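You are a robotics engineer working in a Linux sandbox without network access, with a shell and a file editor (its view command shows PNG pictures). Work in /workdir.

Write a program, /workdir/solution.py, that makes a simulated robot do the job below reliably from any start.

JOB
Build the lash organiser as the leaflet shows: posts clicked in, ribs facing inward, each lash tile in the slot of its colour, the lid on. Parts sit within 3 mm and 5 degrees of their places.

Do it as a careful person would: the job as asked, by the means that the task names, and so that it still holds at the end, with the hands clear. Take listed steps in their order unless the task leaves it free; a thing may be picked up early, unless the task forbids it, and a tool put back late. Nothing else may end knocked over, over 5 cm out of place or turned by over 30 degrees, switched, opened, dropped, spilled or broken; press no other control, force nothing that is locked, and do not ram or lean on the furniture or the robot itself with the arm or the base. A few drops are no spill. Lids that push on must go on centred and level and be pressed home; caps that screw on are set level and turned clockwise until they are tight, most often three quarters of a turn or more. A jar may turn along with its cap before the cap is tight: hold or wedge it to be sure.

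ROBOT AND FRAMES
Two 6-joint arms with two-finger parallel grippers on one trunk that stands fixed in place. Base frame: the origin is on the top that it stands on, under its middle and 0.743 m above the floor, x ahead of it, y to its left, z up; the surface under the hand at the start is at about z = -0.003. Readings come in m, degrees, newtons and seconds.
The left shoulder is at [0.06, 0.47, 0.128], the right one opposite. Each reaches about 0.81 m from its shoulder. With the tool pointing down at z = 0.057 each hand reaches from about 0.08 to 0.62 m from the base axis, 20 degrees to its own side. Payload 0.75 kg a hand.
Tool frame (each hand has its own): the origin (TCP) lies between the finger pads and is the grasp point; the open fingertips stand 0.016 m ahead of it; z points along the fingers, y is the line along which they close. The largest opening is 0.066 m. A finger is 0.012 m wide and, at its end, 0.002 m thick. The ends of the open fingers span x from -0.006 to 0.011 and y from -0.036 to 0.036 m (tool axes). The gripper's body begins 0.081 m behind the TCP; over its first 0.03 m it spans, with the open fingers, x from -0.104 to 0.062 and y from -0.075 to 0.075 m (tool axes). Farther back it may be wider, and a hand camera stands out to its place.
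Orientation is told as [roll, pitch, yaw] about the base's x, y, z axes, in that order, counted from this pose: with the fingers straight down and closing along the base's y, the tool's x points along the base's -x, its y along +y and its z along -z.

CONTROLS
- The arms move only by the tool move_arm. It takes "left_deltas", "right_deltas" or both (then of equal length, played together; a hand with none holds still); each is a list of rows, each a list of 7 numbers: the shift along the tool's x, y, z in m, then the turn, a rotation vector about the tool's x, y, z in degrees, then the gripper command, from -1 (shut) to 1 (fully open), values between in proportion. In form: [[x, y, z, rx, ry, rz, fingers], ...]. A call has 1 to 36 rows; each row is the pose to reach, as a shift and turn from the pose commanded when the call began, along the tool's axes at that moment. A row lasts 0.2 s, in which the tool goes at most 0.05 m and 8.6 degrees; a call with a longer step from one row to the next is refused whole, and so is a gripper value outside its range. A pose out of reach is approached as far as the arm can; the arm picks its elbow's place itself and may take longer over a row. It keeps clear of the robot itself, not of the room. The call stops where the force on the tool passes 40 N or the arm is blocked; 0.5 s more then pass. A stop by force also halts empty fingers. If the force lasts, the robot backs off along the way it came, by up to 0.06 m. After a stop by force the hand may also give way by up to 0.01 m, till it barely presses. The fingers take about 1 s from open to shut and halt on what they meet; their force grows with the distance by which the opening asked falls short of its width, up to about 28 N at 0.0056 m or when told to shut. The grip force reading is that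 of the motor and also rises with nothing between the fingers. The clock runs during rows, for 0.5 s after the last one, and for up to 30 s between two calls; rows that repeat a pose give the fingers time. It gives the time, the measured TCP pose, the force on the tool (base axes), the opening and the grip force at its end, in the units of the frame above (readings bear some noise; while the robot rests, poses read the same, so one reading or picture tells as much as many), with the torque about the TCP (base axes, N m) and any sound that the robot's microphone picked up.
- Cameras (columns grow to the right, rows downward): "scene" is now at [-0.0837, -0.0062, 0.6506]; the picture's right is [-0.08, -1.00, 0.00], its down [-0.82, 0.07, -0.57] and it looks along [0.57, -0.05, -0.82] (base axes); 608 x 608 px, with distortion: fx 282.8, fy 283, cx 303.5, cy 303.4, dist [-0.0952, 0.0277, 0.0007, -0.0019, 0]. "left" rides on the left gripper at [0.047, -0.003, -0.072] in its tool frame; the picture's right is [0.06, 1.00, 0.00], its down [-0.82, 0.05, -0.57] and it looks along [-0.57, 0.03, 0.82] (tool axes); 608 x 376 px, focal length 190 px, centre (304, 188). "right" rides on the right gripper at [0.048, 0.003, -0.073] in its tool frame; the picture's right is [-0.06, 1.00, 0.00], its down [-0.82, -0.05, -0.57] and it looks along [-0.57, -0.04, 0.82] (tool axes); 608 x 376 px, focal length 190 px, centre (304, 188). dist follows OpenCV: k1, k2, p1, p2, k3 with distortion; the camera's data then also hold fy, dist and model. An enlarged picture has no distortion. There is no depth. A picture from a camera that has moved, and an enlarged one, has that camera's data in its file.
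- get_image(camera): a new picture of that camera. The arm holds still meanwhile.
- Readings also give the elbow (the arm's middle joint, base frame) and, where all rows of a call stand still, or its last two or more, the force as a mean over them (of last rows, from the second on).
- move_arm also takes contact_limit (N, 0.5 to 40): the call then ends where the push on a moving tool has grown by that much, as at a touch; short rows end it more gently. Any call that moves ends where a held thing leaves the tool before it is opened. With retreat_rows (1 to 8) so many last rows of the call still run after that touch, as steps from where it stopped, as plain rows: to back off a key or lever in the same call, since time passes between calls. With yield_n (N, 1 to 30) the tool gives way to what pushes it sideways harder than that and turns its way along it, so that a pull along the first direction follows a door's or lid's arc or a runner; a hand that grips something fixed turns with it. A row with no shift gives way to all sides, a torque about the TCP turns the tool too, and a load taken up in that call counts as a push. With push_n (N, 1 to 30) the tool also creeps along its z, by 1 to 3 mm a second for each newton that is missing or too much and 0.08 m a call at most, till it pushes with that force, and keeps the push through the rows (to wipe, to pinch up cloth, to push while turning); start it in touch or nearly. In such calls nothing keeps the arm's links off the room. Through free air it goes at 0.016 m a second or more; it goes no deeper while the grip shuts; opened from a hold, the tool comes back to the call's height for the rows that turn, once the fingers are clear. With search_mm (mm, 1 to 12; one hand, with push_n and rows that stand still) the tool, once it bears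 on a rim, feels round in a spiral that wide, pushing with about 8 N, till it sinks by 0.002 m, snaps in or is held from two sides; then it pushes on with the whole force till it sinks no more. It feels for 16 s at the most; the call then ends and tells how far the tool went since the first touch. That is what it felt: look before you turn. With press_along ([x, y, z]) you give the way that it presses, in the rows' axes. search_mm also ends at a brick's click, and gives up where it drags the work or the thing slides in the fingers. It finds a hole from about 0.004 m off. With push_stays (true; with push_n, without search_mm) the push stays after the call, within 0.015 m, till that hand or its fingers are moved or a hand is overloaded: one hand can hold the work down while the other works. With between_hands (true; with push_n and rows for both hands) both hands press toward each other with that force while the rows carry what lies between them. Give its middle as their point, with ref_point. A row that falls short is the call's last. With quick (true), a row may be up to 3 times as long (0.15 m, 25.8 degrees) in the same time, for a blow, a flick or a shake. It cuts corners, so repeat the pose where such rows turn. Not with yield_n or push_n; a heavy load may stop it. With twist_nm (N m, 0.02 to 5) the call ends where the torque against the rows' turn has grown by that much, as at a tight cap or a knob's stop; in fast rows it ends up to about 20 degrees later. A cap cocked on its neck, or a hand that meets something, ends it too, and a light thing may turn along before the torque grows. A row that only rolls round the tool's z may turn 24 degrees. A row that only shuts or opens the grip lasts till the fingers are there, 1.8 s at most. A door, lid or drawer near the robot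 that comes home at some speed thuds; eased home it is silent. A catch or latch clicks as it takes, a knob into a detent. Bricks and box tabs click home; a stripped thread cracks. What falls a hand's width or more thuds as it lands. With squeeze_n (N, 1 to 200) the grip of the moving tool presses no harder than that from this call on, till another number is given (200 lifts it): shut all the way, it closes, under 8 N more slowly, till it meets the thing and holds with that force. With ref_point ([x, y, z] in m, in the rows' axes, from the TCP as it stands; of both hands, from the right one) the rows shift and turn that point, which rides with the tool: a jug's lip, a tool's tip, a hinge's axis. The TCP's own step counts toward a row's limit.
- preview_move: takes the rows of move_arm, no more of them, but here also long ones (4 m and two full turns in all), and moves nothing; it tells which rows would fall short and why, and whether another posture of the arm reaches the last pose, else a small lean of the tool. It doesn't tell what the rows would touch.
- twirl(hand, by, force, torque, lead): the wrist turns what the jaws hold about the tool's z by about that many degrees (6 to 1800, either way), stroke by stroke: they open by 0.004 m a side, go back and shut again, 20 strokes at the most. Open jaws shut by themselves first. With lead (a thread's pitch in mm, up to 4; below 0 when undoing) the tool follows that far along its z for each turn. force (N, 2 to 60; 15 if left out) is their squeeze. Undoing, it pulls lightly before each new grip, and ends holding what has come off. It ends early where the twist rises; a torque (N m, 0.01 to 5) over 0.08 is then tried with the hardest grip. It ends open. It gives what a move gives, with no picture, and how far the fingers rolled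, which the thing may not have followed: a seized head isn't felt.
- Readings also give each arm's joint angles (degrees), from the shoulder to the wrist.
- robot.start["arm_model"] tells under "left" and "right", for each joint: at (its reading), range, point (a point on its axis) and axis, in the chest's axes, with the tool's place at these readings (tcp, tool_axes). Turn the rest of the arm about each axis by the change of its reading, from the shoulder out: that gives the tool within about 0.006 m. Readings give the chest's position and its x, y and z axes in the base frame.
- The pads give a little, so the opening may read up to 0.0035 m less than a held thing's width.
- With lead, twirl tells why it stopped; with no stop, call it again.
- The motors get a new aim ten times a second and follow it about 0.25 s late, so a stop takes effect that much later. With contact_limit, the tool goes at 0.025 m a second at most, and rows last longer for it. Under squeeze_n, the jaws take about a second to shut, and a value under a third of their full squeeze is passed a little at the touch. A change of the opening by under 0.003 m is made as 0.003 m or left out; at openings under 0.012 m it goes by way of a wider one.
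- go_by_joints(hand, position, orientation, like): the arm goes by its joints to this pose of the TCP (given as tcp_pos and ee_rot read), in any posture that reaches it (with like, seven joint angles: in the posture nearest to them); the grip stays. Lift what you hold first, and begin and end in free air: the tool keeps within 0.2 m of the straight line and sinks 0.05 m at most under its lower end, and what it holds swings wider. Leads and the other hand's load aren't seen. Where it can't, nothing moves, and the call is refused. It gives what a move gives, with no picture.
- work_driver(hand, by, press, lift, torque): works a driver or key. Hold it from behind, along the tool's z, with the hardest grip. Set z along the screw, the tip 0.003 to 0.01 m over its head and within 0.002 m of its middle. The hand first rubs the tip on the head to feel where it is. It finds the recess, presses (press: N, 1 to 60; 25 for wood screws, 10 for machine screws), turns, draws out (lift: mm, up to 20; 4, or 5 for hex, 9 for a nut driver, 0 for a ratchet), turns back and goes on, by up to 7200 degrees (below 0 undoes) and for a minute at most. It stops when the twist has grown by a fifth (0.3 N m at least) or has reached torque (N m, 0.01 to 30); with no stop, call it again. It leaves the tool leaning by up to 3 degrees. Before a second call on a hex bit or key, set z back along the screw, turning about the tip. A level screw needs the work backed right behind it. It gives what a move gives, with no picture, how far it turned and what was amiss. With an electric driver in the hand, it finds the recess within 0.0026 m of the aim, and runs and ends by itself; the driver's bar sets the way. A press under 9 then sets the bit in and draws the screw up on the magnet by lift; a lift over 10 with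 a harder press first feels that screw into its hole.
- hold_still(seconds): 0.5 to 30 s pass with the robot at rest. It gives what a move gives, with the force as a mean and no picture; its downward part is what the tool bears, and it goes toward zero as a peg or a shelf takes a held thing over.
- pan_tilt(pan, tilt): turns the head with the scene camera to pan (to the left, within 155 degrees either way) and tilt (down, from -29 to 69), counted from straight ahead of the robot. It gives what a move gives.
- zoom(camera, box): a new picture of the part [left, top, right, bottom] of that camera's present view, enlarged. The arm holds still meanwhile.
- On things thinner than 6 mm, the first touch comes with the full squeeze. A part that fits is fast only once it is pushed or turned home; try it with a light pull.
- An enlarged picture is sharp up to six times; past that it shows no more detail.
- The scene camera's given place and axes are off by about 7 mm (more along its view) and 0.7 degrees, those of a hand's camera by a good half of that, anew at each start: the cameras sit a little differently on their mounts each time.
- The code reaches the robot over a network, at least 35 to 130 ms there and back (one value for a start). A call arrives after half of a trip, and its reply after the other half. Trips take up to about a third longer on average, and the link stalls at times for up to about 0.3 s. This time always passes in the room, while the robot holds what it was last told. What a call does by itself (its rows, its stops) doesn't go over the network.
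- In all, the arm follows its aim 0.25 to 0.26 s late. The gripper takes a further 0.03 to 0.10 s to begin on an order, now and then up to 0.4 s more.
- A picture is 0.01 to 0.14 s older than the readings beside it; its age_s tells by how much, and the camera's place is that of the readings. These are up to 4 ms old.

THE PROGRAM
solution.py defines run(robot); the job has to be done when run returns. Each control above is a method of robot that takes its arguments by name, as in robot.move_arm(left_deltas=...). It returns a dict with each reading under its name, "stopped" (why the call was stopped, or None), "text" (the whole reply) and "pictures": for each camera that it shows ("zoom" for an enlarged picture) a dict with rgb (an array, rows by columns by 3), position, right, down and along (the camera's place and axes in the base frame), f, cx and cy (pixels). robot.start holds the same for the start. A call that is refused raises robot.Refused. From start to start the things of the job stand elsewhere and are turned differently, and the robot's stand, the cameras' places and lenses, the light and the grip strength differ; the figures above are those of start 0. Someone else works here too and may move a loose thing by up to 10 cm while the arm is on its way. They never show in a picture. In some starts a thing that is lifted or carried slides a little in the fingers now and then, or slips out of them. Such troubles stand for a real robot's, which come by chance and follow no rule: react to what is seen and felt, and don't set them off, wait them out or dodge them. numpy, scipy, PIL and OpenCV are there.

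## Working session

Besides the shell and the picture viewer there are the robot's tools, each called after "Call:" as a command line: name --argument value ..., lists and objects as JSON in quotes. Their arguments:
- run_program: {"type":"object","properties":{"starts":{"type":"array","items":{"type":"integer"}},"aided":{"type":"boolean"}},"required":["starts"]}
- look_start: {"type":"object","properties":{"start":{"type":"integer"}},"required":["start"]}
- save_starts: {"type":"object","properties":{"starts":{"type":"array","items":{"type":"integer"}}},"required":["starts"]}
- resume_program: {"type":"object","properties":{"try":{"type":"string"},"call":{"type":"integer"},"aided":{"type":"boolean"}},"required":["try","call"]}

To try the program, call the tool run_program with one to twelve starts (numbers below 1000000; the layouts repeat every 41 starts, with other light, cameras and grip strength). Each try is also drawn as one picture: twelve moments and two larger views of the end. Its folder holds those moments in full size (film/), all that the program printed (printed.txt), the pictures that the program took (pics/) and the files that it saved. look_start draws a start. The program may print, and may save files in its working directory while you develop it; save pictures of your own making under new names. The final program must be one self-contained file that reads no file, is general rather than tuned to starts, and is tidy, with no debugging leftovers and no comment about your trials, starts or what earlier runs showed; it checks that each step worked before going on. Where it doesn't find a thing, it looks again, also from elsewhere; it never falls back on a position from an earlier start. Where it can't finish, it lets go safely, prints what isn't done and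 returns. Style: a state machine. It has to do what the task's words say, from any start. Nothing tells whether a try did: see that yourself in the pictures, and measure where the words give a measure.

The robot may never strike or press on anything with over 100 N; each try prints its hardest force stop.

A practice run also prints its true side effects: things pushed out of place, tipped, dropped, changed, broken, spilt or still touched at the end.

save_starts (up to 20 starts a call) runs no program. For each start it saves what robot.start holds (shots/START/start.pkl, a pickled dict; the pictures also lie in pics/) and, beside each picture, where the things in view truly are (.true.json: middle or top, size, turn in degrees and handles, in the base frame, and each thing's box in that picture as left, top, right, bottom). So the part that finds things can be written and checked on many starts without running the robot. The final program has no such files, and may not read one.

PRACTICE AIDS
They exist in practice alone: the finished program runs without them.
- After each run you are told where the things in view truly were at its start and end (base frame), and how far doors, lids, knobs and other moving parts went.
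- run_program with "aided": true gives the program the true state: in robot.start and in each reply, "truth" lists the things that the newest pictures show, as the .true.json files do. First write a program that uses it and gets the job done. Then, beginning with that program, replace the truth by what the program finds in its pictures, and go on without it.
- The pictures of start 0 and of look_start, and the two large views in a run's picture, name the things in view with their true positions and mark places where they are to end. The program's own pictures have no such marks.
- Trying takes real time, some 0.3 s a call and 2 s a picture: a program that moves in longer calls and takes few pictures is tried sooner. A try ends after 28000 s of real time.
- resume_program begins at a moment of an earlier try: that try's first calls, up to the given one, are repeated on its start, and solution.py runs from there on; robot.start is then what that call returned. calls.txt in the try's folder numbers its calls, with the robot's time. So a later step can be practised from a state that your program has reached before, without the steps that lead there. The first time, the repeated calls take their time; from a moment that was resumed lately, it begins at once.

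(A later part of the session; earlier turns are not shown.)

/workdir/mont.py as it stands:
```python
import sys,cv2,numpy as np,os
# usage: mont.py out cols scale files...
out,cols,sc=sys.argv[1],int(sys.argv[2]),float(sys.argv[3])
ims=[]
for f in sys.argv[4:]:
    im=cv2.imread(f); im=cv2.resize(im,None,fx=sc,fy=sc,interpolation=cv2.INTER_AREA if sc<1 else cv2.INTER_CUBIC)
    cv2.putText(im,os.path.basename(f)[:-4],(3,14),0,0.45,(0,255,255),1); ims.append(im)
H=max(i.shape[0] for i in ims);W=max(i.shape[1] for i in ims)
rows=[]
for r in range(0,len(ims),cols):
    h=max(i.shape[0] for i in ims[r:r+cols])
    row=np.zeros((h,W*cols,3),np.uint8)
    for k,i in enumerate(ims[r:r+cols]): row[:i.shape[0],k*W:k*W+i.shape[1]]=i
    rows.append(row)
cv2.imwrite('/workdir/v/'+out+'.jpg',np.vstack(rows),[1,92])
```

Call:
run_program --starts '[3,11,12,13,14,15,16,17,18,19]' --aided true

```text
start 3: the program ran to its end; ended at 1195 s after 706 calls; force stops 0; side effects: none; picture: runs/014_start3/film.png
truly, at the start (base frame, m): organiser foot middle [0.275, -0.064, 0.005], turned -27.0 degrees; ribbed side panel middle [0.351, -0.354, 0.019], turned -87.0 degrees; end panel middle [0.268, -0.417, 0.019], turned -87.0 degrees; ribbed side panel middle [0.307, -0.356, 0.019], turned -87.0 degrees; end panel middle [0.261, -0.301, 0.019], turned -87.0 degrees; white lash tile middle [0.352, 0.245, 0.03], turned 7.0 degrees; yellow lash tile middle [0.36, 0.173, 0.03], turned 7.0 degrees; orange lash tile middle [0.344, 0.316, 0.03], turned 7.0 degrees; red lash tile middle [0.363, 0.149, 0.03], turned 7.0 degrees; pink lash tile middle [0.349, 0.269, 0.03], turned 7.0 degrees; purple lash tile middle [0.341, 0.34, 0.03], turned 7.0 degrees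; blue lash tile middle [0.357, 0.197, 0.03], turned 7.0 degrees; teal lash tile middle [0.346, 0.292, 0.03], turned 7.0 degrees; green lash tile middle [0.355, 0.221, 0.03], turned 7.0 degrees; organiser lid middle [0.44, -0.349, 0.016], turned -87.0 degrees; corner post middle [0.082, 0.127, 0.001], turned -68.0 degrees
truly, at the end (base frame, m): organiser foot middle [0.249, -0.038, 0.005], turned -10.0 degrees; ribbed side panel middle [0.258, 0.014, 0.029], turned 170.0 degrees; end panel middle [0.149, -0.016, 0.029], turned 80.0 degrees; ribbed side panel middle [0.241, -0.08, 0.029], turned -10.0 degrees; end panel middle [0.35, -0.052, 0.029], turned 80.0 degrees; white lash tile middle [0.171, -0.018, 0.04], turned 80.0 degrees; yellow lash tile middle [0.191, -0.021, 0.04], turned 80.0 degrees; orange lash tile middle [0.211, -0.025, 0.04], turned -100.0 degrees; red lash tile middle [0.23, -0.028, 0.04], turned 80.0 degrees; pink lash tile middle [0.25, -0.032, 0.04], turned 80.0 degrees; purple lash tile middle [0.27, -0.037, 0.04], turned -100.0 degrees; blue lash tile middle [0.289, -0.041, 0.04], turned 80.0 degrees; teal lash tile middle [0.309, -0.043, 0.04], turned -100.0 degrees; green lash tile middle [0.328, -0.048, 0.04], turned 80.0 degrees; organiser lid middle [0.25, -0.033, 0.085], turned 169.0 degrees; corner post middle [0.158, 0.034, 0.042], turned -100.0 degrees
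seated 18 calls 706 real 2115

start 11: the program ran to its end; ended at 1261 s after 782 calls; force stops 0; side effects: none; picture: runs/014_start11/film.png
truly, at the start (base frame, m): organiser foot middle [0.347, -0.038, 0.006], turned -74.0 degrees; ribbed side panel middle [0.352, -0.331, 0.02], turned -89.0 degrees; end panel middle [0.266, -0.391, 0.02], turned -89.0 degrees; ribbed side panel middle [0.308, -0.332, 0.02], turned -89.0 degrees; end panel middle [0.264, -0.275, 0.02], turned -89.0 degrees; white lash tile middle [0.38, 0.255, 0.031], turned 4.0 degrees; yellow lash tile middle [0.385, 0.183, 0.031], turned 4.0 degrees; orange lash tile middle [0.375, 0.327, 0.031], turned 4.0 degrees; red lash tile middle [0.387, 0.159, 0.031], turned 4.0 degrees; pink lash tile middle [0.378, 0.279, 0.031], turned 4.0 degrees; purple lash tile middle [0.373, 0.351, 0.031], turned 4.0 degrees; blue lash tile middle [0.384, 0.207, 0.031], turned 4.0 degrees; teal lash tile middle [0.377, 0.303, 0.031], turned 4.0 degrees; green lash tile middle [0.382, 0.231, 0.031], turned 4.0 degrees; organiser lid middle [0.441, -0.33, 0.017], turned -89.0 degrees; corner post middle [0.182, 0.38, 0.002], turned 15.0 degrees
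truly, at the end (base frame, m): organiser foot middle [0.25, -0.044, 0.006], turned -12.0 degrees; ribbed side panel middle [0.261, 0.009, 0.03], turned 168.0 degrees; end panel middle [0.151, -0.018, 0.03], turned 78.0 degrees; ribbed side panel middle [0.242, -0.086, 0.03], turned -12.0 degrees; end panel middle [0.351, -0.059, 0.03], turned 78.0 degrees; white lash tile middle [0.173, -0.023, 0.041], turned -102.0 degrees; yellow lash tile middle [0.193, -0.026, 0.041], turned 78.0 degrees; orange lash tile middle [0.212, -0.029, 0.041], turned -102.0 degrees; red lash tile middle [0.232, -0.033, 0.041], turned 78.0 degrees; pink lash tile middle [0.251, -0.039, 0.041], turned -102.0 degrees; purple lash tile middle [0.271, -0.044, 0.041], turned -102.0 degrees; blue lash tile middle [0.291, -0.047, 0.041], turned 78.0 degrees; teal lash tile middle [0.31, -0.05, 0.041], turned -101.0 degrees; green lash tile middle [0.33, -0.053, 0.041], turned 79.0 degrees; organiser lid middle [0.251, -0.039, 0.087], turned 168.0 degrees; corner post middle [0.161, 0.031, 0.044], turned -102.0 degrees
pick: the post is not where it was
seated 18 calls 782 real 2234

start 12: the program ran to its end; ended at 1233 s after 734 calls; force stops 0; side effects: none; picture: runs/014_start12/film.png
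truly, at the start (base frame, m): organiser foot middle [0.336, -0.035, 0.006], turned -99.0 degrees; ribbed side panel middle [0.348, -0.356, 0.02], turned -91.0 degrees; end panel middle [0.261, -0.412, 0.02], turned -91.0 degrees; ribbed side panel middle [0.304, -0.355, 0.02], turned -91.0 degrees; end panel middle [0.262, -0.296, 0.02], turned -91.0 degrees; white lash tile middle [0.396, 0.257, 0.031], turned 2.0 degrees; yellow lash tile middle [0.398, 0.185, 0.031], turned 2.0 degrees; orange lash tile middle [0.394, 0.328, 0.031], turned 2.0 degrees; red lash tile middle [0.399, 0.161, 0.031], turned 2.0 degrees; pink lash tile middle [0.395, 0.28, 0.031], turned 2.0 degrees; purple lash tile middle [0.393, 0.352, 0.031], turned 2.0 degrees; blue lash tile middle [0.398, 0.209, 0.031], turned 2.0 degrees; teal lash tile middle [0.395, 0.304, 0.031], turned 2.0 degrees; green lash tile middle [0.397, 0.233, 0.031], turned 2.0 degrees; organiser lid middle [0.438, -0.357, 0.017], turned -91.0 degrees; corner post middle [0.279, 0.149, 0.008], turned -12.0 degrees
truly, at the end (base frame, m): organiser foot middle [0.253, -0.056, 0.006], turned -143.0 degrees; ribbed side panel middle [0.227, -0.021, 0.03], turned -143.0 degrees; end panel middle [0.174, -0.121, 0.03], turned -53.0 degrees; ribbed side panel middle [0.285, -0.098, 0.03], turned 37.0 degrees; end panel middle [0.337, 0.001, 0.03], turned 127.0 degrees; white lash tile middle [0.319, -0.012, 0.041], turned -53.0 degrees; yellow lash tile middle [0.304, -0.024, 0.041], turned 127.0 degrees; orange lash tile middle [0.288, -0.036, 0.041], turned -53.0 degrees; red lash tile middle [0.272, -0.048, 0.041], turned -53.0 degrees; pink lash tile middle [0.256, -0.06, 0.041], turned -53.0 degrees; purple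 lash tile middle [0.24, -0.072, 0.041], turned -53.0 degrees; blue lash tile middle [0.224, -0.085, 0.041], turned 127.0 degrees; teal lash tile middle [0.208, -0.096, 0.041], turned -53.0 degrees; green lash tile middle [0.193, -0.109, 0.041], turned -53.0 degrees; organiser lid middle [0.255, -0.06, 0.086], turned 37.0 degrees; corner post middle [0.307, 0.041, 0.043], turned 127.0 degrees
seated 18 calls 734 real 2214

start 13: the program ran to its end; ended at 1080 s after 676 calls; force stops 0; side effects: none; picture: runs/014_start13/film.png
truly, at the start (base frame, m): organiser foot middle [0.319, -0.106, 0.006], turned 24.0 degrees; ribbed side panel middle [0.326, -0.394, 0.02], turned -95.0 degrees; end panel middle [0.235, -0.444, 0.02], turned -95.0 degrees; ribbed side panel middle [0.282, -0.39, 0.02], turned -95.0 degrees; end panel middle [0.245, -0.329, 0.02], turned -95.0 degrees; white lash tile middle [0.443, 0.179, 0.031], turned -5.0 degrees; yellow lash tile middle [0.436, 0.108, 0.031], turned -5.0 degrees; orange lash tile middle [0.449, 0.251, 0.031], turned -5.0 degrees; red lash tile middle [0.434, 0.084, 0.031], turned -5.0 degrees; pink lash tile middle [0.445, 0.203, 0.031], turned -5.0 degrees; purple lash tile middle [0.451, 0.275, 0.031], turned -5.0 degrees; blue lash tile middle [0.438, 0.131, 0.031], turned -5.0 degrees; teal lash tile middle [0.447, 0.227, 0.031], turned -5.0 degrees; green lash tile middle [0.44, 0.155, 0.031], turned -5.0 degrees; organiser lid middle [0.416, -0.402, 0.017], turned -95.0 degrees; corner post middle [0.294, 0.243, 0.008], turned 14.0 degrees
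truly, at the end (base frame, m): organiser foot middle [0.301, -0.096, 0.006], turned 16.0 degrees; ribbed side panel middle [0.285, -0.045, 0.03], turned -164.0 degrees; end panel middle [0.202, -0.119, 0.03], turned 107.0 degrees; ribbed side panel middle [0.313, -0.137, 0.03], turned 17.0 degrees; end panel middle [0.397, -0.063, 0.03], turned 106.0 degrees; white lash tile middle [0.223, -0.114, 0.041], turned -74.0 degrees; yellow lash tile middle [0.242, -0.108, 0.041], turned -74.0 degrees; orange lash tile middle [0.261, -0.102, 0.041], turned -74.0 degrees; red lash tile middle [0.28, -0.097, 0.041], turned -74.0 degrees; pink lash tile middle [0.299, -0.091, 0.041], turned -73.0 degrees; purple lash tile middle [0.318, -0.084, 0.041], turned -74.0 degrees; blue lash tile middle [0.338, -0.079, 0.041], turned -74.0 degrees; teal lash tile middle [0.357, -0.072, 0.041], turned -74.0 degrees; green lash tile middle [0.376, -0.069, 0.041], turned -74.0 degrees; organiser lid middle [0.3, -0.09, 0.087], turned 16.0 degrees; corner post middle [0.412, -0.11, 0.044], turned 106.0 degrees
seated 18 calls 676 real 1956

start 14: the program ran to its end; ended at 1169 s after 711 calls; force stops 0; side effects: none; picture: runs/014_start14/film.png
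truly, at the start (base frame, m): organiser foot middle [0.295, 0.008, 0.004], turned 14.0 degrees; ribbed side panel middle [0.308, -0.297, 0.018], turned -88.0 degrees; end panel middle [0.224, -0.358, 0.018], turned -88.0 degrees; ribbed side panel middle [0.264, -0.299, 0.018], turned -88.0 degrees; end panel middle [0.219, -0.243, 0.018], turned -88.0 degrees; white lash tile middle [0.345, 0.304, 0.029], turned 3.0 degrees; yellow lash tile middle [0.349, 0.232, 0.029], turned 3.0 degrees; orange lash tile middle [0.341, 0.376, 0.029], turned 3.0 degrees; red lash tile middle [0.35, 0.208, 0.029], turned 3.0 degrees; pink lash tile middle [0.344, 0.328, 0.029], turned 3.0 degrees; purple lash tile middle [0.34, 0.4, 0.029], turned 3.0 degrees; blue lash tile middle [0.348, 0.256, 0.029], turned 3.0 degrees; teal lash tile middle [0.343, 0.352, 0.029], turned 3.0 degrees; green lash tile middle [0.346, 0.28, 0.029], turned 3.0 degrees; organiser lid middle [0.398, -0.293, 0.015], turned -88.0 degrees; corner post middle [0.004, 0.21, 0.0], turned -111.0 degrees
truly, at the end (base frame, m): organiser foot middle [0.268, -0.025, 0.004], turned 23.0 degrees; ribbed side panel middle [0.247, 0.024, 0.028], turned -157.0 degrees; end panel middle [0.359, 0.019, 0.028], turned 114.0 degrees; ribbed side panel middle [0.285, -0.065, 0.028], turned 23.0 degrees; end panel middle [0.172, -0.06, 0.028], turned 113.0 degrees; white lash tile middle [0.192, -0.051, 0.039], turned -67.0 degrees; yellow lash tile middle [0.21, -0.043, 0.039], turned 114.0 degrees; orange lash tile middle [0.229, -0.036, 0.039], turned -67.0 degrees; red lash tile middle [0.247, -0.027, 0.039], turned 114.0 degrees; pink lash tile middle [0.266, -0.021, 0.039], turned -66.0 degrees; purple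 lash tile middle [0.284, -0.011, 0.039], turned -66.0 degrees; blue lash tile middle [0.302, -0.003, 0.039], turned 114.0 degrees; teal lash tile middle [0.321, 0.005, 0.039], turned -66.0 degrees; green lash tile middle [0.34, 0.012, 0.039], turned -67.0 degrees; organiser lid middle [0.265, -0.02, 0.084], turned 23.0 degrees; corner post middle [0.152, -0.015, 0.041], turned -157.0 degrees
seated 18 calls 711 real 2110

start 15: the program ran to its end; ended at 1530 s after 1102 calls; force stops 0; side effects: organiser tile blue is still touched; picture: runs/014_start15/film.png
truly, at the start (base frame, m): organiser foot middle [0.295, -0.04, 0.006], turned 156.0 degrees; ribbed side panel middle [0.33, -0.325, 0.02], turned -86.0 degrees; end panel middle [0.248, -0.389, 0.02], turned -86.0 degrees; ribbed side panel middle [0.286, -0.329, 0.02], turned -86.0 degrees; end panel middle [0.24, -0.274, 0.02], turned -86.0 degrees; white lash tile middle [0.351, 0.248, 0.031], turned 5.0 degrees; yellow lash tile middle [0.357, 0.176, 0.031], turned 5.0 degrees; orange lash tile middle [0.345, 0.319, 0.031], turned 5.0 degrees; red lash tile middle [0.358, 0.152, 0.031], turned 5.0 degrees; pink lash tile middle [0.349, 0.271, 0.031], turned 5.0 degrees; purple lash tile middle [0.343, 0.343, 0.031], turned 5.0 degrees; blue lash tile middle [0.355, 0.2, 0.031], turned 5.0 degrees; teal lash tile middle [0.347, 0.295, 0.031], turned 5.0 degrees; green lash tile middle [0.353, 0.224, 0.031], turned 5.0 degrees; organiser lid middle [0.419, -0.319, 0.017], turned -86.0 degrees; corner post middle [0.189, 0.191, 0.008], turned 30.0 degrees
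truly, at the end (base frame, m): organiser foot middle [0.258, -0.024, 0.006], turned 173.0 degrees; ribbed side panel middle [0.263, 0.019, 0.03], turned 173.0 degrees; end panel middle [0.156, -0.016, 0.03], turned 83.0 degrees; ribbed side panel middle [0.251, -0.076, 0.03], turned -7.0 degrees; end panel middle [0.358, -0.042, 0.03], turned 83.0 degrees; white lash tile middle [0.337, -0.038, 0.041], turned 83.0 degrees; yellow lash tile middle [0.317, -0.035, 0.041], turned 83.0 degrees; orange lash tile middle [0.297, -0.034, 0.041], turned -97.0 degrees; red lash tile middle [0.277, -0.03, 0.041], turned 83.0 degrees; pink lash tile middle [0.257, -0.027, 0.041], turned -97.0 degrees; purple lash tile middle [0.237, -0.027, 0.041], turned -97.0 degrees; blue lash tile middle [0.295, 0.574, 0.201], turned -180.0 degrees; teal lash tile middle [0.347, 0.296, 0.031], turned 5.0 degrees; green lash tile middle [0.353, 0.224, 0.031], turned 5.0 degrees; organiser lid middle [0.419, -0.319, 0.017], turned -86.0 degrees; corner post middle [0.365, 0.008, 0.043], turned 173.0 degrees
back_out: the blue tile does not go in
back_out: the blue tile does not go in
back_out: the blue tile does not go in
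back_out: the blue tile does not go in
seated 14 calls 1102 real 2941

start 16: the program ran to its end; ended at 1455 s after 881 calls; force stops 0; side effects: none; picture: runs/014_start16/film.png
truly, at the start (base frame, m): organiser foot middle [0.274, 0.001, 0.006], turned -104.0 degrees; ribbed side panel middle [0.31, -0.291, 0.02], turned -89.0 degrees; end panel middle [0.224, -0.35, 0.02], turned -89.0 degrees; ribbed side panel middle [0.266, -0.292, 0.02], turned -89.0 degrees; end panel middle [0.223, -0.234, 0.02], turned -89.0 degrees; white lash tile middle [0.372, 0.289, 0.031], turned 1.0 degrees; yellow lash tile middle [0.372, 0.217, 0.031], turned 1.0 degrees; orange lash tile middle [0.371, 0.361, 0.031], turned 1.0 degrees; red lash tile middle [0.373, 0.193, 0.031], turned 1.0 degrees; pink lash tile middle [0.371, 0.313, 0.031], turned 1.0 degrees; purple lash tile middle [0.371, 0.385, 0.031], turned 1.0 degrees; blue lash tile middle [0.372, 0.241, 0.031], turned 1.0 degrees; teal lash tile middle [0.371, 0.337, 0.031], turned 1.0 degrees; green lash tile middle [0.372, 0.265, 0.031], turned 1.0 degrees; organiser lid middle [0.4, -0.291, 0.017], turned -89.0 degrees; corner post middle [0.07, 0.247, 0.002], turned 118.0 degrees
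truly, at the end (base frame, m): organiser foot middle [0.211, -0.001, 0.006], turned -39.0 degrees; ribbed side panel middle [0.184, -0.034, 0.03], turned -39.0 degrees; end panel middle [0.293, -0.063, 0.03], turned 51.0 degrees; ribbed side panel middle [0.245, 0.04, 0.03], turned 141.0 degrees; end panel middle [0.135, 0.067, 0.03], turned -129.0 degrees; white lash tile middle [0.153, 0.054, 0.041], turned -129.0 degrees; yellow lash tile middle [0.168, 0.04, 0.041], turned -129.0 degrees; orange lash tile middle [0.184, 0.028, 0.041], turned 51.0 degrees; red lash tile middle [0.199, 0.016, 0.041], turned -129.0 degrees; pink lash tile middle [0.214, 0.004, 0.041], turned -129.0 degrees; purple lash tile middle [0.23, -0.008, 0.041], turned -129.0 degrees; blue lash tile middle [0.246, -0.022, 0.041], turned -129.0 degrees; teal lash tile middle [0.261, -0.034, 0.041], turned -129.0 degrees; green lash tile middle [0.276, -0.046, 0.041], turned -129.0 degrees; organiser lid middle [0.214, 0.002, 0.086], turned 140.0 degrees; corner post middle [0.262, -0.101, 0.043], turned 51.0 degrees
drag: the foot is not where it was
pick: the post is not where it was
seated 18 calls 881 real 2577

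start 17: the program ran to its end; ended at 1141 s after 696 calls; force stops 0; side effects: none; picture: runs/014_start17/film.png
truly, at the start (base frame, m): organiser foot middle [0.346, -0.068, 0.013], turned 9.0 degrees; ribbed side panel middle [0.316, -0.393, 0.027], turned -94.0 degrees; end panel middle [0.226, -0.444, 0.027], turned -94.0 degrees; ribbed side panel middle [0.272, -0.389, 0.027], turned -94.0 degrees; end panel middle [0.234, -0.328, 0.027], turned -94.0 degrees; white lash tile middle [0.431, 0.217, 0.038], turned -7.0 degrees; yellow lash tile middle [0.422, 0.146, 0.038], turned -7.0 degrees; orange lash tile middle [0.439, 0.289, 0.038], turned -7.0 degrees; red lash tile middle [0.419, 0.122, 0.038], turned -7.0 degrees; pink lash tile middle [0.434, 0.241, 0.038], turned -7.0 degrees; purple lash tile middle [0.442, 0.313, 0.038], turned -7.0 degrees; blue lash tile middle [0.425, 0.17, 0.038], turned -7.0 degrees; teal lash tile middle [0.437, 0.265, 0.038], turned -7.0 degrees; green lash tile middle [0.428, 0.194, 0.038], turned -7.0 degrees; organiser lid middle [0.405, -0.399, 0.024], turned -94.0 degrees; corner post middle [0.198, 0.165, 0.009], turned 48.0 degrees
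truly, at the end (base frame, m): organiser foot middle [0.278, -0.011, 0.013], turned 10.0 degrees; ribbed side panel middle [0.268, 0.042, 0.037], turned -170.0 degrees; end panel middle [0.177, -0.025, 0.037], turned 100.0 degrees; ribbed side panel middle [0.286, -0.054, 0.037], turned 10.0 degrees; end panel middle [0.378, 0.012, 0.037], turned 100.0 degrees; white lash tile middle [0.199, -0.019, 0.048], turned -80.0 degrees; yellow lash tile middle [0.218, -0.015, 0.048], turned -80.0 degrees; orange lash tile middle [0.238, -0.012, 0.048], turned -80.0 degrees; red lash tile middle [0.258, -0.01, 0.048], turned -80.0 degrees; pink lash tile middle [0.277, -0.005, 0.048], turned -80.0 degrees; purple lash tile middle [0.297, -0.002, 0.048], turned -80.0 degrees; blue lash tile middle [0.317, 0.002, 0.048], turned -80.0 degrees; teal lash tile middle [0.336, 0.006, 0.048], turned -80.0 degrees; green lash tile middle [0.355, 0.01, 0.048], turned -80.0 degrees; organiser lid middle [0.278, -0.006, 0.093], turned 10.0 degrees; corner post middle [0.186, -0.073, 0.05], turned 10.0 degrees
drag: the foot is not where it was
seated 18 calls 696 real 2051

start 18: the program ran to its end; ended at 1192 s after 696 calls; force stops 0; side effects: none; picture: runs/014_start18/film.png
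truly, at the start (base frame, m): organiser foot middle [0.344, -0.039, 0.006], turned 167.0 degrees; ribbed side panel middle [0.352, -0.343, 0.02], turned -88.0 degrees; end panel middle [0.268, -0.404, 0.02], turned -88.0 degrees; ribbed side panel middle [0.308, -0.345, 0.02], turned -88.0 degrees; end panel middle [0.264, -0.288, 0.02], turned -88.0 degrees; white lash tile middle [0.397, 0.252, 0.031], turned 2.0 degrees; yellow lash tile middle [0.399, 0.18, 0.031], turned 2.0 degrees; orange lash tile middle [0.394, 0.324, 0.031], turned 2.0 degrees; red lash tile middle [0.4, 0.156, 0.031], turned 2.0 degrees; pink lash tile middle [0.396, 0.276, 0.031], turned 2.0 degrees; purple lash tile middle [0.393, 0.348, 0.031], turned 2.0 degrees; blue lash tile middle [0.398, 0.204, 0.031], turned 2.0 degrees; teal lash tile middle [0.395, 0.3, 0.031], turned 2.0 degrees; green lash tile middle [0.398, 0.228, 0.031], turned 2.0 degrees; organiser lid middle [0.442, -0.34, 0.017], turned -88.0 degrees; corner post middle [0.222, 0.258, 0.033], turned 45.0 degrees
truly, at the end (base frame, m): organiser foot middle [0.301, -0.015, 0.006], turned 180.0 degrees; ribbed side panel middle [0.301, 0.028, 0.03], turned 180.0 degrees; end panel middle [0.199, -0.019, 0.03], turned 90.0 degrees; ribbed side panel middle [0.301, -0.068, 0.03], turned 0.0 degrees; end panel middle [0.402, -0.02, 0.03], turned 90.0 degrees; white lash tile middle [0.381, -0.019, 0.041], turned -90.0 degrees; yellow lash tile middle [0.361, -0.019, 0.041], turned -90.0 degrees; orange lash tile middle [0.341, -0.02, 0.041], turned -90.0 degrees; red lash tile middle [0.321, -0.02, 0.041], turned -90.0 degrees; pink lash tile middle [0.301, -0.02, 0.041], turned -90.0 degrees; purple lash tile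 middle [0.281, -0.019, 0.041], turned -90.0 degrees; blue lash tile middle [0.261, -0.019, 0.041], turned 90.0 degrees; teal lash tile middle [0.241, -0.019, 0.041], turned -90.0 degrees; green lash tile middle [0.221, -0.019, 0.041], turned -90.0 degrees; organiser lid middle [0.301, -0.02, 0.086], turned 0.0 degrees; corner post middle [0.403, -0.07, 0.044], turned -90.0 degrees
seated 18 calls 696 real 2118

start 19: the program ran to its end; ended at 1257 s after 740 calls; force stops 0; side effects: none; picture: runs/014_start19/film.png
truly, at the start (base frame, m): organiser foot middle [0.326, 0.014, 0.005], turned -169.0 degrees; ribbed side panel middle [0.378, -0.3, 0.019], turned -86.0 degrees; end panel middle [0.296, -0.364, 0.019], turned -86.0 degrees; ribbed side panel middle [0.334, -0.303, 0.019], turned -86.0 degrees; end panel middle [0.288, -0.248, 0.019], turned -86.0 degrees; white lash tile middle [0.406, 0.283, 0.03], turned 4.0 degrees; yellow lash tile middle [0.411, 0.211, 0.03], turned 4.0 degrees; orange lash tile middle [0.401, 0.355, 0.03], turned 4.0 degrees; red lash tile middle [0.412, 0.187, 0.03], turned 4.0 degrees; pink lash tile middle [0.404, 0.307, 0.03], turned 4.0 degrees; purple lash tile middle [0.399, 0.379, 0.03], turned 4.0 degrees; blue lash tile middle [0.409, 0.235, 0.03], turned 4.0 degrees; teal lash tile middle [0.403, 0.331, 0.03], turned 4.0 degrees; green lash tile middle [0.407, 0.259, 0.03], turned 4.0 degrees; organiser lid middle [0.468, -0.294, 0.016], turned -86.0 degrees; corner post middle [0.203, 0.386, 0.001], turned -10.0 degrees
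truly, at the end (base frame, m): organiser foot middle [0.258, 0.011, 0.005], turned -161.0 degrees; ribbed side panel middle [0.244, 0.052, 0.029], turned -161.0 degrees; end panel middle [0.356, 0.039, 0.029], turned 109.0 degrees; ribbed side panel middle [0.275, -0.039, 0.029], turned 19.0 degrees; end panel middle [0.163, -0.027, 0.029], turned 109.0 degrees; white lash tile middle [0.335, 0.032, 0.04], turned -71.0 degrees; yellow lash tile middle [0.317, 0.025, 0.04], turned 109.0 degrees; orange lash tile middle [0.297, 0.018, 0.04], turned -71.0 degrees; red lash tile middle [0.279, 0.012, 0.04], turned 109.0 degrees; pink lash tile middle [0.259, 0.005, 0.04], turned -71.0 degrees; purple lash tile middle [0.241, -0.001, 0.04], turned -71.0 degrees; blue lash tile middle [0.222, -0.006, 0.04], turned 109.0 degrees; teal lash tile middle [0.203, -0.014, 0.04], turned -71.0 degrees; green lash tile middle [0.184, -0.02, 0.04], turned -71.0 degrees; organiser lid middle [0.259, 0.006, 0.085], turned 19.0 degrees; corner post middle [0.147, 0.021, 0.043], turned 109.0 degrees
drag: the foot is not where it was
seated 18 calls 740 real 2188
```

```bash
cd /workdir && ./sm 014 | cut -c1-420; grep -n 'pick blue' runs/014_start15/dev.txt | cut -c1-200; N=$(grep 'pick blue' runs/014_start15/dev.txt | head -1 | sed -E 's/\[([0-9]+)\].*/\1/'); ./lg 014_start15 $N $((N+75)) | head -50
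```

```text
014_start11: [31]D [86]('the post is not where it was') [107]H [158]H [207]H [282]B [780]finish 
014_start12: [31]D [91]H [138]H [184]H [732]finish 
014_start13: [32]D [674]finish 
014_start14: [32]D [168]H [708]finish 
014_start15: [31]D [126]H [370]B [530]B [577]B [641]B [665]B [689]B [715]B [737]B [738]('the blue tile does not go in') [771]B [792]B [815]B [844]B [866]B [867]('the blue tile does not go in') [900]B [922]B [943]B [964]B [977]B [978]('the blue tile does not go in') [1009]B [1029]B [1055]B [1068]B [1090]B [1091]('the blue tile does not go in') 
014_start16: [32]D [64]D [67]('the foot is not where it was') [76]D [108]D [244]('the post is not where it was') [389]B [475]B [575]B [598]B [879]finish 
014_start17: [32]D [36]('the foot is not where it was') [149]H [693]finish 
014_start18: [31]D [117]H [161]H [693]finish 
014_start19: [32]D [35]('the foot is not where it was') [44]D [80]H [133]H [179]H [229]H [737]finish 
014_start3: [31]D [152]H [704]finish 
345:[610] pick blue tile at [352.56 204.92  -1.7 ] axis [ 0.   -0.02  1.  ] left pads [ 0.  0. 50.] tilt -10 open 13 q [-39.  19.  97.  -6.  72. 138.]
[610] choose done 14 foot [255.7 -25.0 8.1] 173.0 t=1783 cpu=56
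[610] pick blue tile at [352.5 204.9 -1.7 ] axis [0. -0.0 1. ] left pads [0. 0. 50.] tilt -10 open 13 q [-39. 19. 97. -6. 72. 138.]
[612] fit ok sup 0.7 sur 1.9 n 798 foot:0.7/41 *blue tile:0.9/36
[616] poise calls 2 above 6.3 [0.0 -0.9 6.3]
[617] dip [-1.2 -0.4 -0.0] F [-6.1 4.3 0. ]
[619] grip 3.9 [-1.8 -0.4 0.2]
[620] carry 
[624] fit ok sup 0.8 sur 2.5 n 3024 foot:0.9/160 *blue tile:0.8/274
[624] seen [-2.5 -0.7 66.1 -0.5 -0.2 -0.2] inhand [1.0 -0.1 -0.5 -0.3 0.9 -0.0] open 3.9
[624] enter 
[627] poise calls 2 above 3.8 [-1.3 -0.8 49.4 0.0 4.4 -0.0]
[628] dip [-1.8 -1.3 43.9 0.2 4.0 0.0] F [-1. 3.7 2.2]
[629] dip [1.3 -0.1 36.3 0.6 2.7 -0.2] F [-2.7 7.4 -0.3]
[633] fit ok sup 0.8 sur 2.7 n 3218 foot:0.9/168 *blue tile:0.8/237
[633] seen [-0.8 -0.7 37.2 0.5 3.4 -0.2] inhand [0.7 0.1 0.2 -0.6 0.3 0.0] open 3.9
[633] push_down 
[638] press False calls 3 [-1.4 -1.6 2.3 0. -0.4 -0.1 ] F [[0.7, -1.0, 4.2], [-2.4, 6.9, 1.4], [-2.3, 10.3, 3.9], [-0.4, 0.1, 0.3]]
[641] fit ok sup 0.8 sur 3.0 n 2979 foot:0.9/165 *blue tile:0.8/162
[641] seen [-1.1 -1.5 2.3 0.1 -0.5 -0.2] inhand [1.1 0.1 0.1 -0.5 0.5 0.1 ] open 3.9
[641] back_out 
[642] carry 
[645] fit ok sup 0.8 sur 2.2 n 3037 foot:0.9/171 *blue tile:0.9/266
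[645] seen [-1.9 -0.6 58.9 0.8 -1.0 -0.4] inhand [1.0 0.0 -0.6 -0.2 0.8 -0. ] open 3.9
[645] enter 
[650] poise calls 4 above 3.6 [-1.9 -0.6 49.2 -0.2 4.4 0.0]
[651] dip [-0.2 0.0 40.8 0.1 3.4 -0.1 ] F [-4.6 10.7 -2.2]
[652] dip [1.0 -0.6 36.0 0.2 2.5 0.1] F [-0.5 0.7 2. ]
[656] fit ok sup 0.8 sur 3.0 n 3229 foot:0.9/164 *blue tile:0.8/240
[656] seen [0.8 -0.4 37.1 0.2 2.8 0.0] inhand [0.9 0.0 0.1 -0.4 0.4 0.0] open 3.9
[656] push_down 
[662] press False calls 4 [-1.4 -1.3 2.9 0.2 -0.5 -0.4] F [[-0.8, -1.3, 3.3], [-0.4, 2.5, 2.6], [-3.1, 9.0, 2.7], [1.3, -2.7, 10.5], [-4.2, 11.6, -2.4]]
[665] fit ok sup 0.8 sur 2.9 n 2978 foot:0.9/165 *blue tile:0.8/165
[665] seen [-1.0 -1.2 2.9 0.3 -0.5 -0.5] inhand [1.2 0.1 0.1 -0.4 0.3 0.1] open 3.9
[665] back_out 
[666] carry 
[669] fit ok sup 0.8 sur 2.0 n 3082 foot:0.9/170 *blue tile:0.8/268
[669] seen [-1.7 -0.6 59.5 0.9 -1.0 -0.8 ] inhand [0.9 0. -0.7 -0.1 0.6 -0.0] open 3.9
[669] enter 
[674] poise calls 4 above 6.5 [-0.8 -0.2 51.8 -0.1 4.1 -0.0]
[675] dip [1.0 0.5 41.2 0.5 2.8 -0.1] F [-4.9 12. -2. ]
[676] dip [1.5 -0.6 36.5 0.4 2.2 0.1 ] F [-3.4 9.3 -0.3]
[680] fit ok sup 0.8 sur 3.6 n 3186 foot:0.9/158 *blue tile:0.8/231
[680] seen [0.7 -0.4 38.7 0.4 2.3 -0.0] inhand [1.0 0.0 0.0 -0.3 0.3 0.0] open 3.9
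[680] push_down 
```

```bash
cd /workdir && for r in 014_start15 014_start16; do echo $r; grep -E 'choose|seen|press|back_out' runs/$r/dev.txt | grep -A1 -E 'press' | grep seen | sed -E 's/ +/ /g; s/inhand.*//' | cut -c1-70 | head -22 | paste - - ; grep choose runs/$r/dev.txt | sed -E 's/ +/ /g; s/ t=.*//; s/choose done//' | paste - - -| head -8; done; python3 mont.py a 1 1.3 runs/014_start15/fit_0665_ok.jpg
```

```text
014_start15
[230] seen [ 0.76 0.67 0.01 0.25 -0.1 -0.11] 	[264] seen [-0.48 -0.3 0.12 0.15 -0.02 -0.07] 
[298] seen [-1.06 -0.22 -0.04 -0.3 0.71 -0.04] 	[334] seen [-0.71 0.41 0.63 -0.01 0.26 -0.07] 
[370] seen [ 0.83 -0.15 2.18 -0.15 -0.12 -0.07] 	[391] seen [ 0.72 0.49 0.22 -0.27 0.18 -0.15] 
[425] seen [ 1.31 0.12 1.29 0.08 -0.08 -0.31] 	[461] seen [ 0.16 -0.25 0.12 -0.15 -0.02 -0.21] 
[495] seen [ 0.87 -0.6 -0. -0.12 0.08 -0.22] 	[530] seen [ 1.4 0.75 2.15 0.26 -0.35 -0.11] 
[553] seen [-1.37 -0.28 0.43 0.24 0.15 -0.37] 	[608] seen [ 0.41 0.41 0.65 -0.23 0.29 -0.34] 
[641] seen [-1.15 -1.55 2.35 0.18 -0.54 -0.27] 	[665] seen [-1.03 -1.23 2.98 0.38 -0.51 -0.58] 
[689] seen [-0.7 -0.79 3.26 0.25 -0.45 -0.47] 	[715] seen [ 0.24 -0.23 4.12 0.48 -0.75 -0.47] 
[737] seen [-0.22 -0.01 3.24 0.49 -0.69 -0.21] 	[771] seen [-1.06 -1.23 3.31 -0. -0.28 -0.24] 
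[792] seen [-0.89 -0.41 3.42 0.16 -0.59 -0.18] 	[815] seen [ 0.6 -0.15 3.03 0.32 -0.65 -0.24] 
[844] seen [ 0.84 0.17 2.25 0.49 -0.98 -0.1 ] 	[866] seen [-0.44 -0.22 3.4 0.3 -0.49 -0.1 ] 
[31]  0 foot [292.41 -41.97 7.71] 156.7	[48]  0 foot [256.73 -25.65 7.9 ] 173.0	[86]  1 foot [256.29 -25.81 7.42] 173.0
[115]  2 foot [256.16 -25.54 7.53] 173.0	[164]  3 foot [256.11 -25.16 7.75] 173.1	[193]  4 foot [256.13 -25.12 7.68] 173.0
[232]  5 foot [256.26 -24.95 7.82] 173.1	[266]  6 foot [256.08 -25.1 7.9 ] 173.1	[300]  7 foot [256.16 -25.17 7.94] 173.0
[336]  8 foot [255.97 -25.12 8. ] 173.0	[393]  9 foot [255.61 -25.16 8.02] 173.0	[427]  10 foot [255.67 -25.17 8.08] 172.9
[463]  11 foot [255.67 -25.08 8.09] 173.0	[497]  12 foot [255.67 -25.18 8.11] 172.9	[555]  13 foot [255.66 -25.12 8.09] 172.9
[610]  14 foot [255.72 -25.08 8.15] 173.0	[749]  14 foot [255.43 -25.13 8.03] 173.0	[878]  14 foot [255.37 -25.09 8.04] 173.0
[988]  14 foot [255.34 -25.06 8.03] 173.0	[1102]  14 foot [255.3 -25.03 7.99] 173.0	
014_start16
[321] seen [ 0.6 0.49 -0.14 -0.11 -0.07 -0.1 ] 	[356] seen [ 0.07 0.67 -0.09 0.17 -0.04 0.01] 
[389] seen [ 0.74 0.36 2.08 -0.24 -0.31 -0.04] 	[412] seen [ 0.72 0.42 0.47 -0.17 -0.09 0.02] 
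[445] seen [-0.39 -0.68 0.41 -0.3 0.5 -0.27] 	[501] seen [-0.29 0.18 0.11 0.42 -0.01 -0.03] 
[538] seen [ 0.53 -1.04 0.1 -0.8 -0.06 0.03] 	[575] seen [0.48 2.02 0.1 1.25 0.05 0.25] 
[598] seen [-1.65 -2.45 0. -1.17 -0.03 0.07] 	[624] seen [0.59 0.77 0.07 0.78 0.01 0.05] 
[661] seen [-0.29 -1.36 0.12 -1. 0.02 -0.2 ] 	[695] seen [-0.85 -0.92 0.04 -0.23 -0.05 0.08] 
[729] seen [-1.61 -1.49 0.11 -0.25 -0.02 0.32] 	[763] seen [-1.11 -1.45 0.09 -0.51 -0.08 0.09] 
[800] seen [-1.49 -1.19 0.04 0. -0.03 0.31] 	[838] seen [-1.41 -1.42 0.05 -0.13 -0.12 0.09] 
[877] seen [-0.2 0.41 -0.14 0.16 0.03 -0.1 ] 	
[32]  0 foot [281.31 -0.27 5.92] -104.2	[64]  0 foot [235.93 9.9 6.89] -79.4	[76]  0 foot [183.73 -8.71 6.76] -74.5
[108]  0 foot [235.08 6.82 6.31] -47.0	[140]  0 foot [220.97 5.54 6.43] -38.8	[144]  0 foot [221.04 5.33 6.35] -38.8
[173]  1 foot [221.09 5.43 6.63] -38.8	[206]  2 foot [220.25 5.33 6.92] -38.7	[210]  2 foot [220.23 5.42 6.91] -38.6
[241]  3 foot [220.3 5.52 6.98] -38.7	[254]  3 foot [220.29 5.57 6.96] -38.7	[283]  4 foot [220.27 5.57 7.1 ] -38.7
[323]  5 foot [220.46 5.8 7.5 ] -38.7	[358]  6 foot [220.25 5.72 7.75] -38.7	[414]  7 foot [220.19 5.5 7.84] -38.7
[447]  8 foot [220.27 5.57 7.84] -38.7	[503]  9 foot [220.22 5.58 8.03] -38.7	[540]  10 foot [220.12 5.48 8.03] -38.7
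[626]  11 foot [220.1 5.51 7.98] -38.7	[663]  12 foot [220.06 5.51 8.01] -38.7	[697]  13 foot [220.09 5.61 8. ] -38.7
[731]  14 foot [220.07 5.56 7.99] -38.7	[765]  15 foot [220.17 5.57 7.96] -38.7	[802]  16 foot [220.21 5.57 7.91] -38.7
```

View /workdir/v/a.jpg

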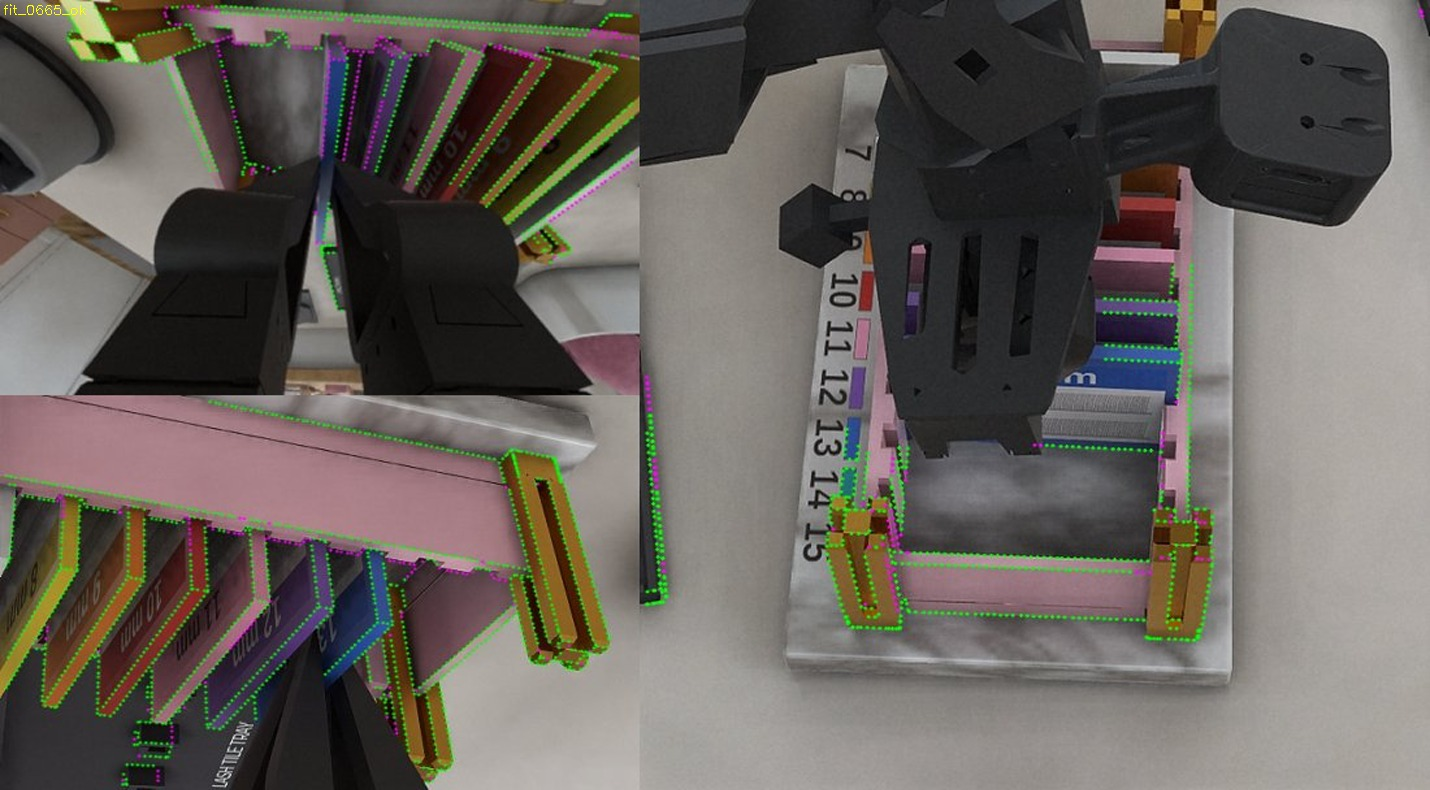

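```bash
cd /workdir && ./lg 014_start16 241 258 | cut -c1-150; ./lg 014_start11 80 100 | cut -c1-150;  ./lg 014_start11 270 283 | cut -c1-150; ./lg 014_start16 462 476 | cut -c1-150; ./lg 014_start15 566 578 | cut -c1-150; python3 mont.py a 2 1 runs/014_start16/fit_0244_no.jpg runs/014_start11/fit_0086_no.jpg; grep -c 'fit no' runs/014_*/dev.txt | tr '\n' ' '
```

```text
[241] choose done 3 foot [220.3 5.5 6.9] -38.7 t=669 cpu=23
[241] pick post at [213.6 175.5 61.1] axis [-0.0 0. -1. ] left pads [0. 0. 14.] tilt -135 open 30 q [-46. 30. 95. -25. 96. -28.]
[244] fit no sup 0.8 sur 1.5 n 447 foot:0.7/79 *post:0.1/26
[244] SETBACK Setback('the post is not where it was')
[244] recover 
[245] survey 
[248] fit ok sup 0.8 sur 0.8 n 870 foot:0.8/73
[249] fit ok sup 0.8 sur 0.6 n 649 foot:0.8/84
[251] fit ok sup 0.9 sur 1.0 n 653 foot:0.9/337
[252] fit ok sup 0.9 sur 5.9 n 2238 
[253] fit ok sup 0.8 sur 4.7 n 1836 
[254] choose done 3 foot [220.2 5.5 6.9] -38.7 t=713 cpu=25
[254] pick post at [213.9 178.4 3.5] axis [-0.0 -0. 1. ] left pads [0. 0. 42.] tilt -28 open 30 q [-74. 17. 107. 19. 79. -144.]
[258] fit ok sup 0.7 sur 1.8 n 541 *post:0.9/64
[81] SOUND heard: snap
[82] press True calls 4 [-1.3 -0.1 0.0 -0.2 0.6 -0.3] F [[-5.4, 7.3, 2.1], [-5.0, 3.9, 4.8], [-0.6, 0.0, 11.0], [-1.8, 0.9, 12.3], [-10.5, 12.6, -2.6]
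[82] release 
[84] choose done 1 foot [243.1 -40.1 7.1] -11.9 t=263 cpu=10
[84] pick post at [223.2 170.4 -1.6] axis [-0.2 0.9 0.0] left pads [-8. 0. 14.] tilt 90 open 30 q [-65. 9. 123. 8. 48. 8.]
[86] fit no sup 0.7 sur 3.3 n 847 foot:0.8/52 *post:0.3/56
[86] SETBACK Setback('the post is not where it was')
[86] recover 
[87] survey 
[90] fit ok sup 0.8 sur 1.0 n 678 foot:0.8/51
[91] fit ok sup 0.9 sur 0.7 n 641 foot:0.8/157
[93] fit ok sup 0.9 sur 1.6 n 449 foot:0.9/406
[94] fit ok sup 0.8 sur 5.1 n 2296 
[95] fit ok sup 0.9 sur 3.0 n 1718 
[96] choose done 1 foot [242.9 -39.6 7.1] -11.9 t=301 cpu=14
[96] pick post at [221.3 168.7 -1.2] axis [-0.2 0.9 0.0] left pads [-8. 0. 14.] tilt 90 open 30 q [-62. 9. 122. 2. 49. 14.]
[99] fit ok sup 0.7 sur 2.6 n 750 foot:0.8/53 *post:0.8/50 blue tile:0.4/58
[272] fit ok sup 0.8 sur 1.9 n 2354 foot:0.8/268 *side panel:0.9/475
[272] seen [0.0 0.7 49.2 1.1 1.6 0.0] inhand [-1.5 -0.2 0.8 0.8 -0.6 -0.2] open 7.4
[272] push_down 
[279] press False calls 5 [0.8 -0.1 1.8 -0.0 -0.0 -0.1 ] F [[0.0, 1.2, 4.0], [1.3, 4.9, 5.5], [1.0, 2.5, 5.2], [-1.3, -4.4, 5.8], [1.3, 7.2, 7.8], [-2
[282] fit ok sup 0.8 sur 1.8 n 2211 foot:0.8/373 panel tray:0.3/280 *side panel:0.9/390
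[282] seen [0.4 -0.1 1.9 0.2 -0.0 -0.1] inhand [-1.6 -0.2 0.8 1.2 -0.6 -0.3] open 7.4
[282] back_out 
[283] carry 
[463] fit ok sup 0.8 sur 2.9 n 2126 foot:0.9/163 *white tile:0.4/282
[463] seen [-0.5 0.6 63.1 0.2 1.5 -0.1] inhand [0.1 -0.1 0.7 -0.3 1.4 -0.0] open 3.9
[463] enter 
[465] poise calls 1 above 4.6 [-1.6 -0.1 50.4 -0.3 4.8 -0.1]
[468] dip [0.4 -0.7 43.3 0.1 4.0 0.0] F [-0.2 10.5 6. ]
[471] dip [6.6 -1.9 36.8 0.8 2.8 0.3] F [-0.7 5. 7. ]
[475] fit no sup 0.7 sur 6.0 n 2154 foot:0.9/216 *white tile:0.3/305
[475] fit ok sup 0.8 sur 6.1 n 2084 foot:0.9/209 *white tile:0.7/311
[475] seen [-6.1 -1.0 30.7 1.5 15.4 0.2] inhand [4.7 0.0 6.9 -1.0 14.1 0.4] open 4.1
[475] back_out 
[476] carry 
[568] fit ok sup 0.8 sur 2.3 n 3459 foot:0.9/211 panel tray:0.3/92 *purple tile:0.8/262
[568] seen [-0.0 -1.9 64.9 -0.0 0.3 -0.2] inhand [-0.2 0.0 -1.2 -0.0 0.2 -0.0] open 3.9
[568] enter 
[571] poise calls 2 above 3.2 [1.1 0.4 48.9 0.2 -4.6 -0.0]
[572] dip [-0.4 -0.0 41.3 -0.2 -3.8 -0.0] F [-4.5 12. -1.9]
[573] dip [-0.3 0.7 37.3 -0.2 -3.4 0.2] F [1.3 -1.1 3.4]
[577] fit ok sup 0.8 sur 3.9 n 3482 foot:0.9/207 *purple tile:0.7/240
[577] seen [1.8 1.8 39.8 0.0 -3.8 0.1 ] inhand [-0.6 0.2 -0.7 -0.3 -0.0 0.0] open 3.9
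[577] back_out 
[578] carry 
runs/014_start11/dev.txt:2 runs/014_start12/dev.txt:1 runs/014_start13/dev.txt:2 runs/014_start14/dev.txt:1 runs/014_start15/dev.txt:1 runs/014_start16/dev.txt:4 runs/014_start17/dev.txt:2 runs/014_start18/dev.txt:2 runs/014_start19/dev.txt:4 runs/014_start3/dev.txt:1 
```

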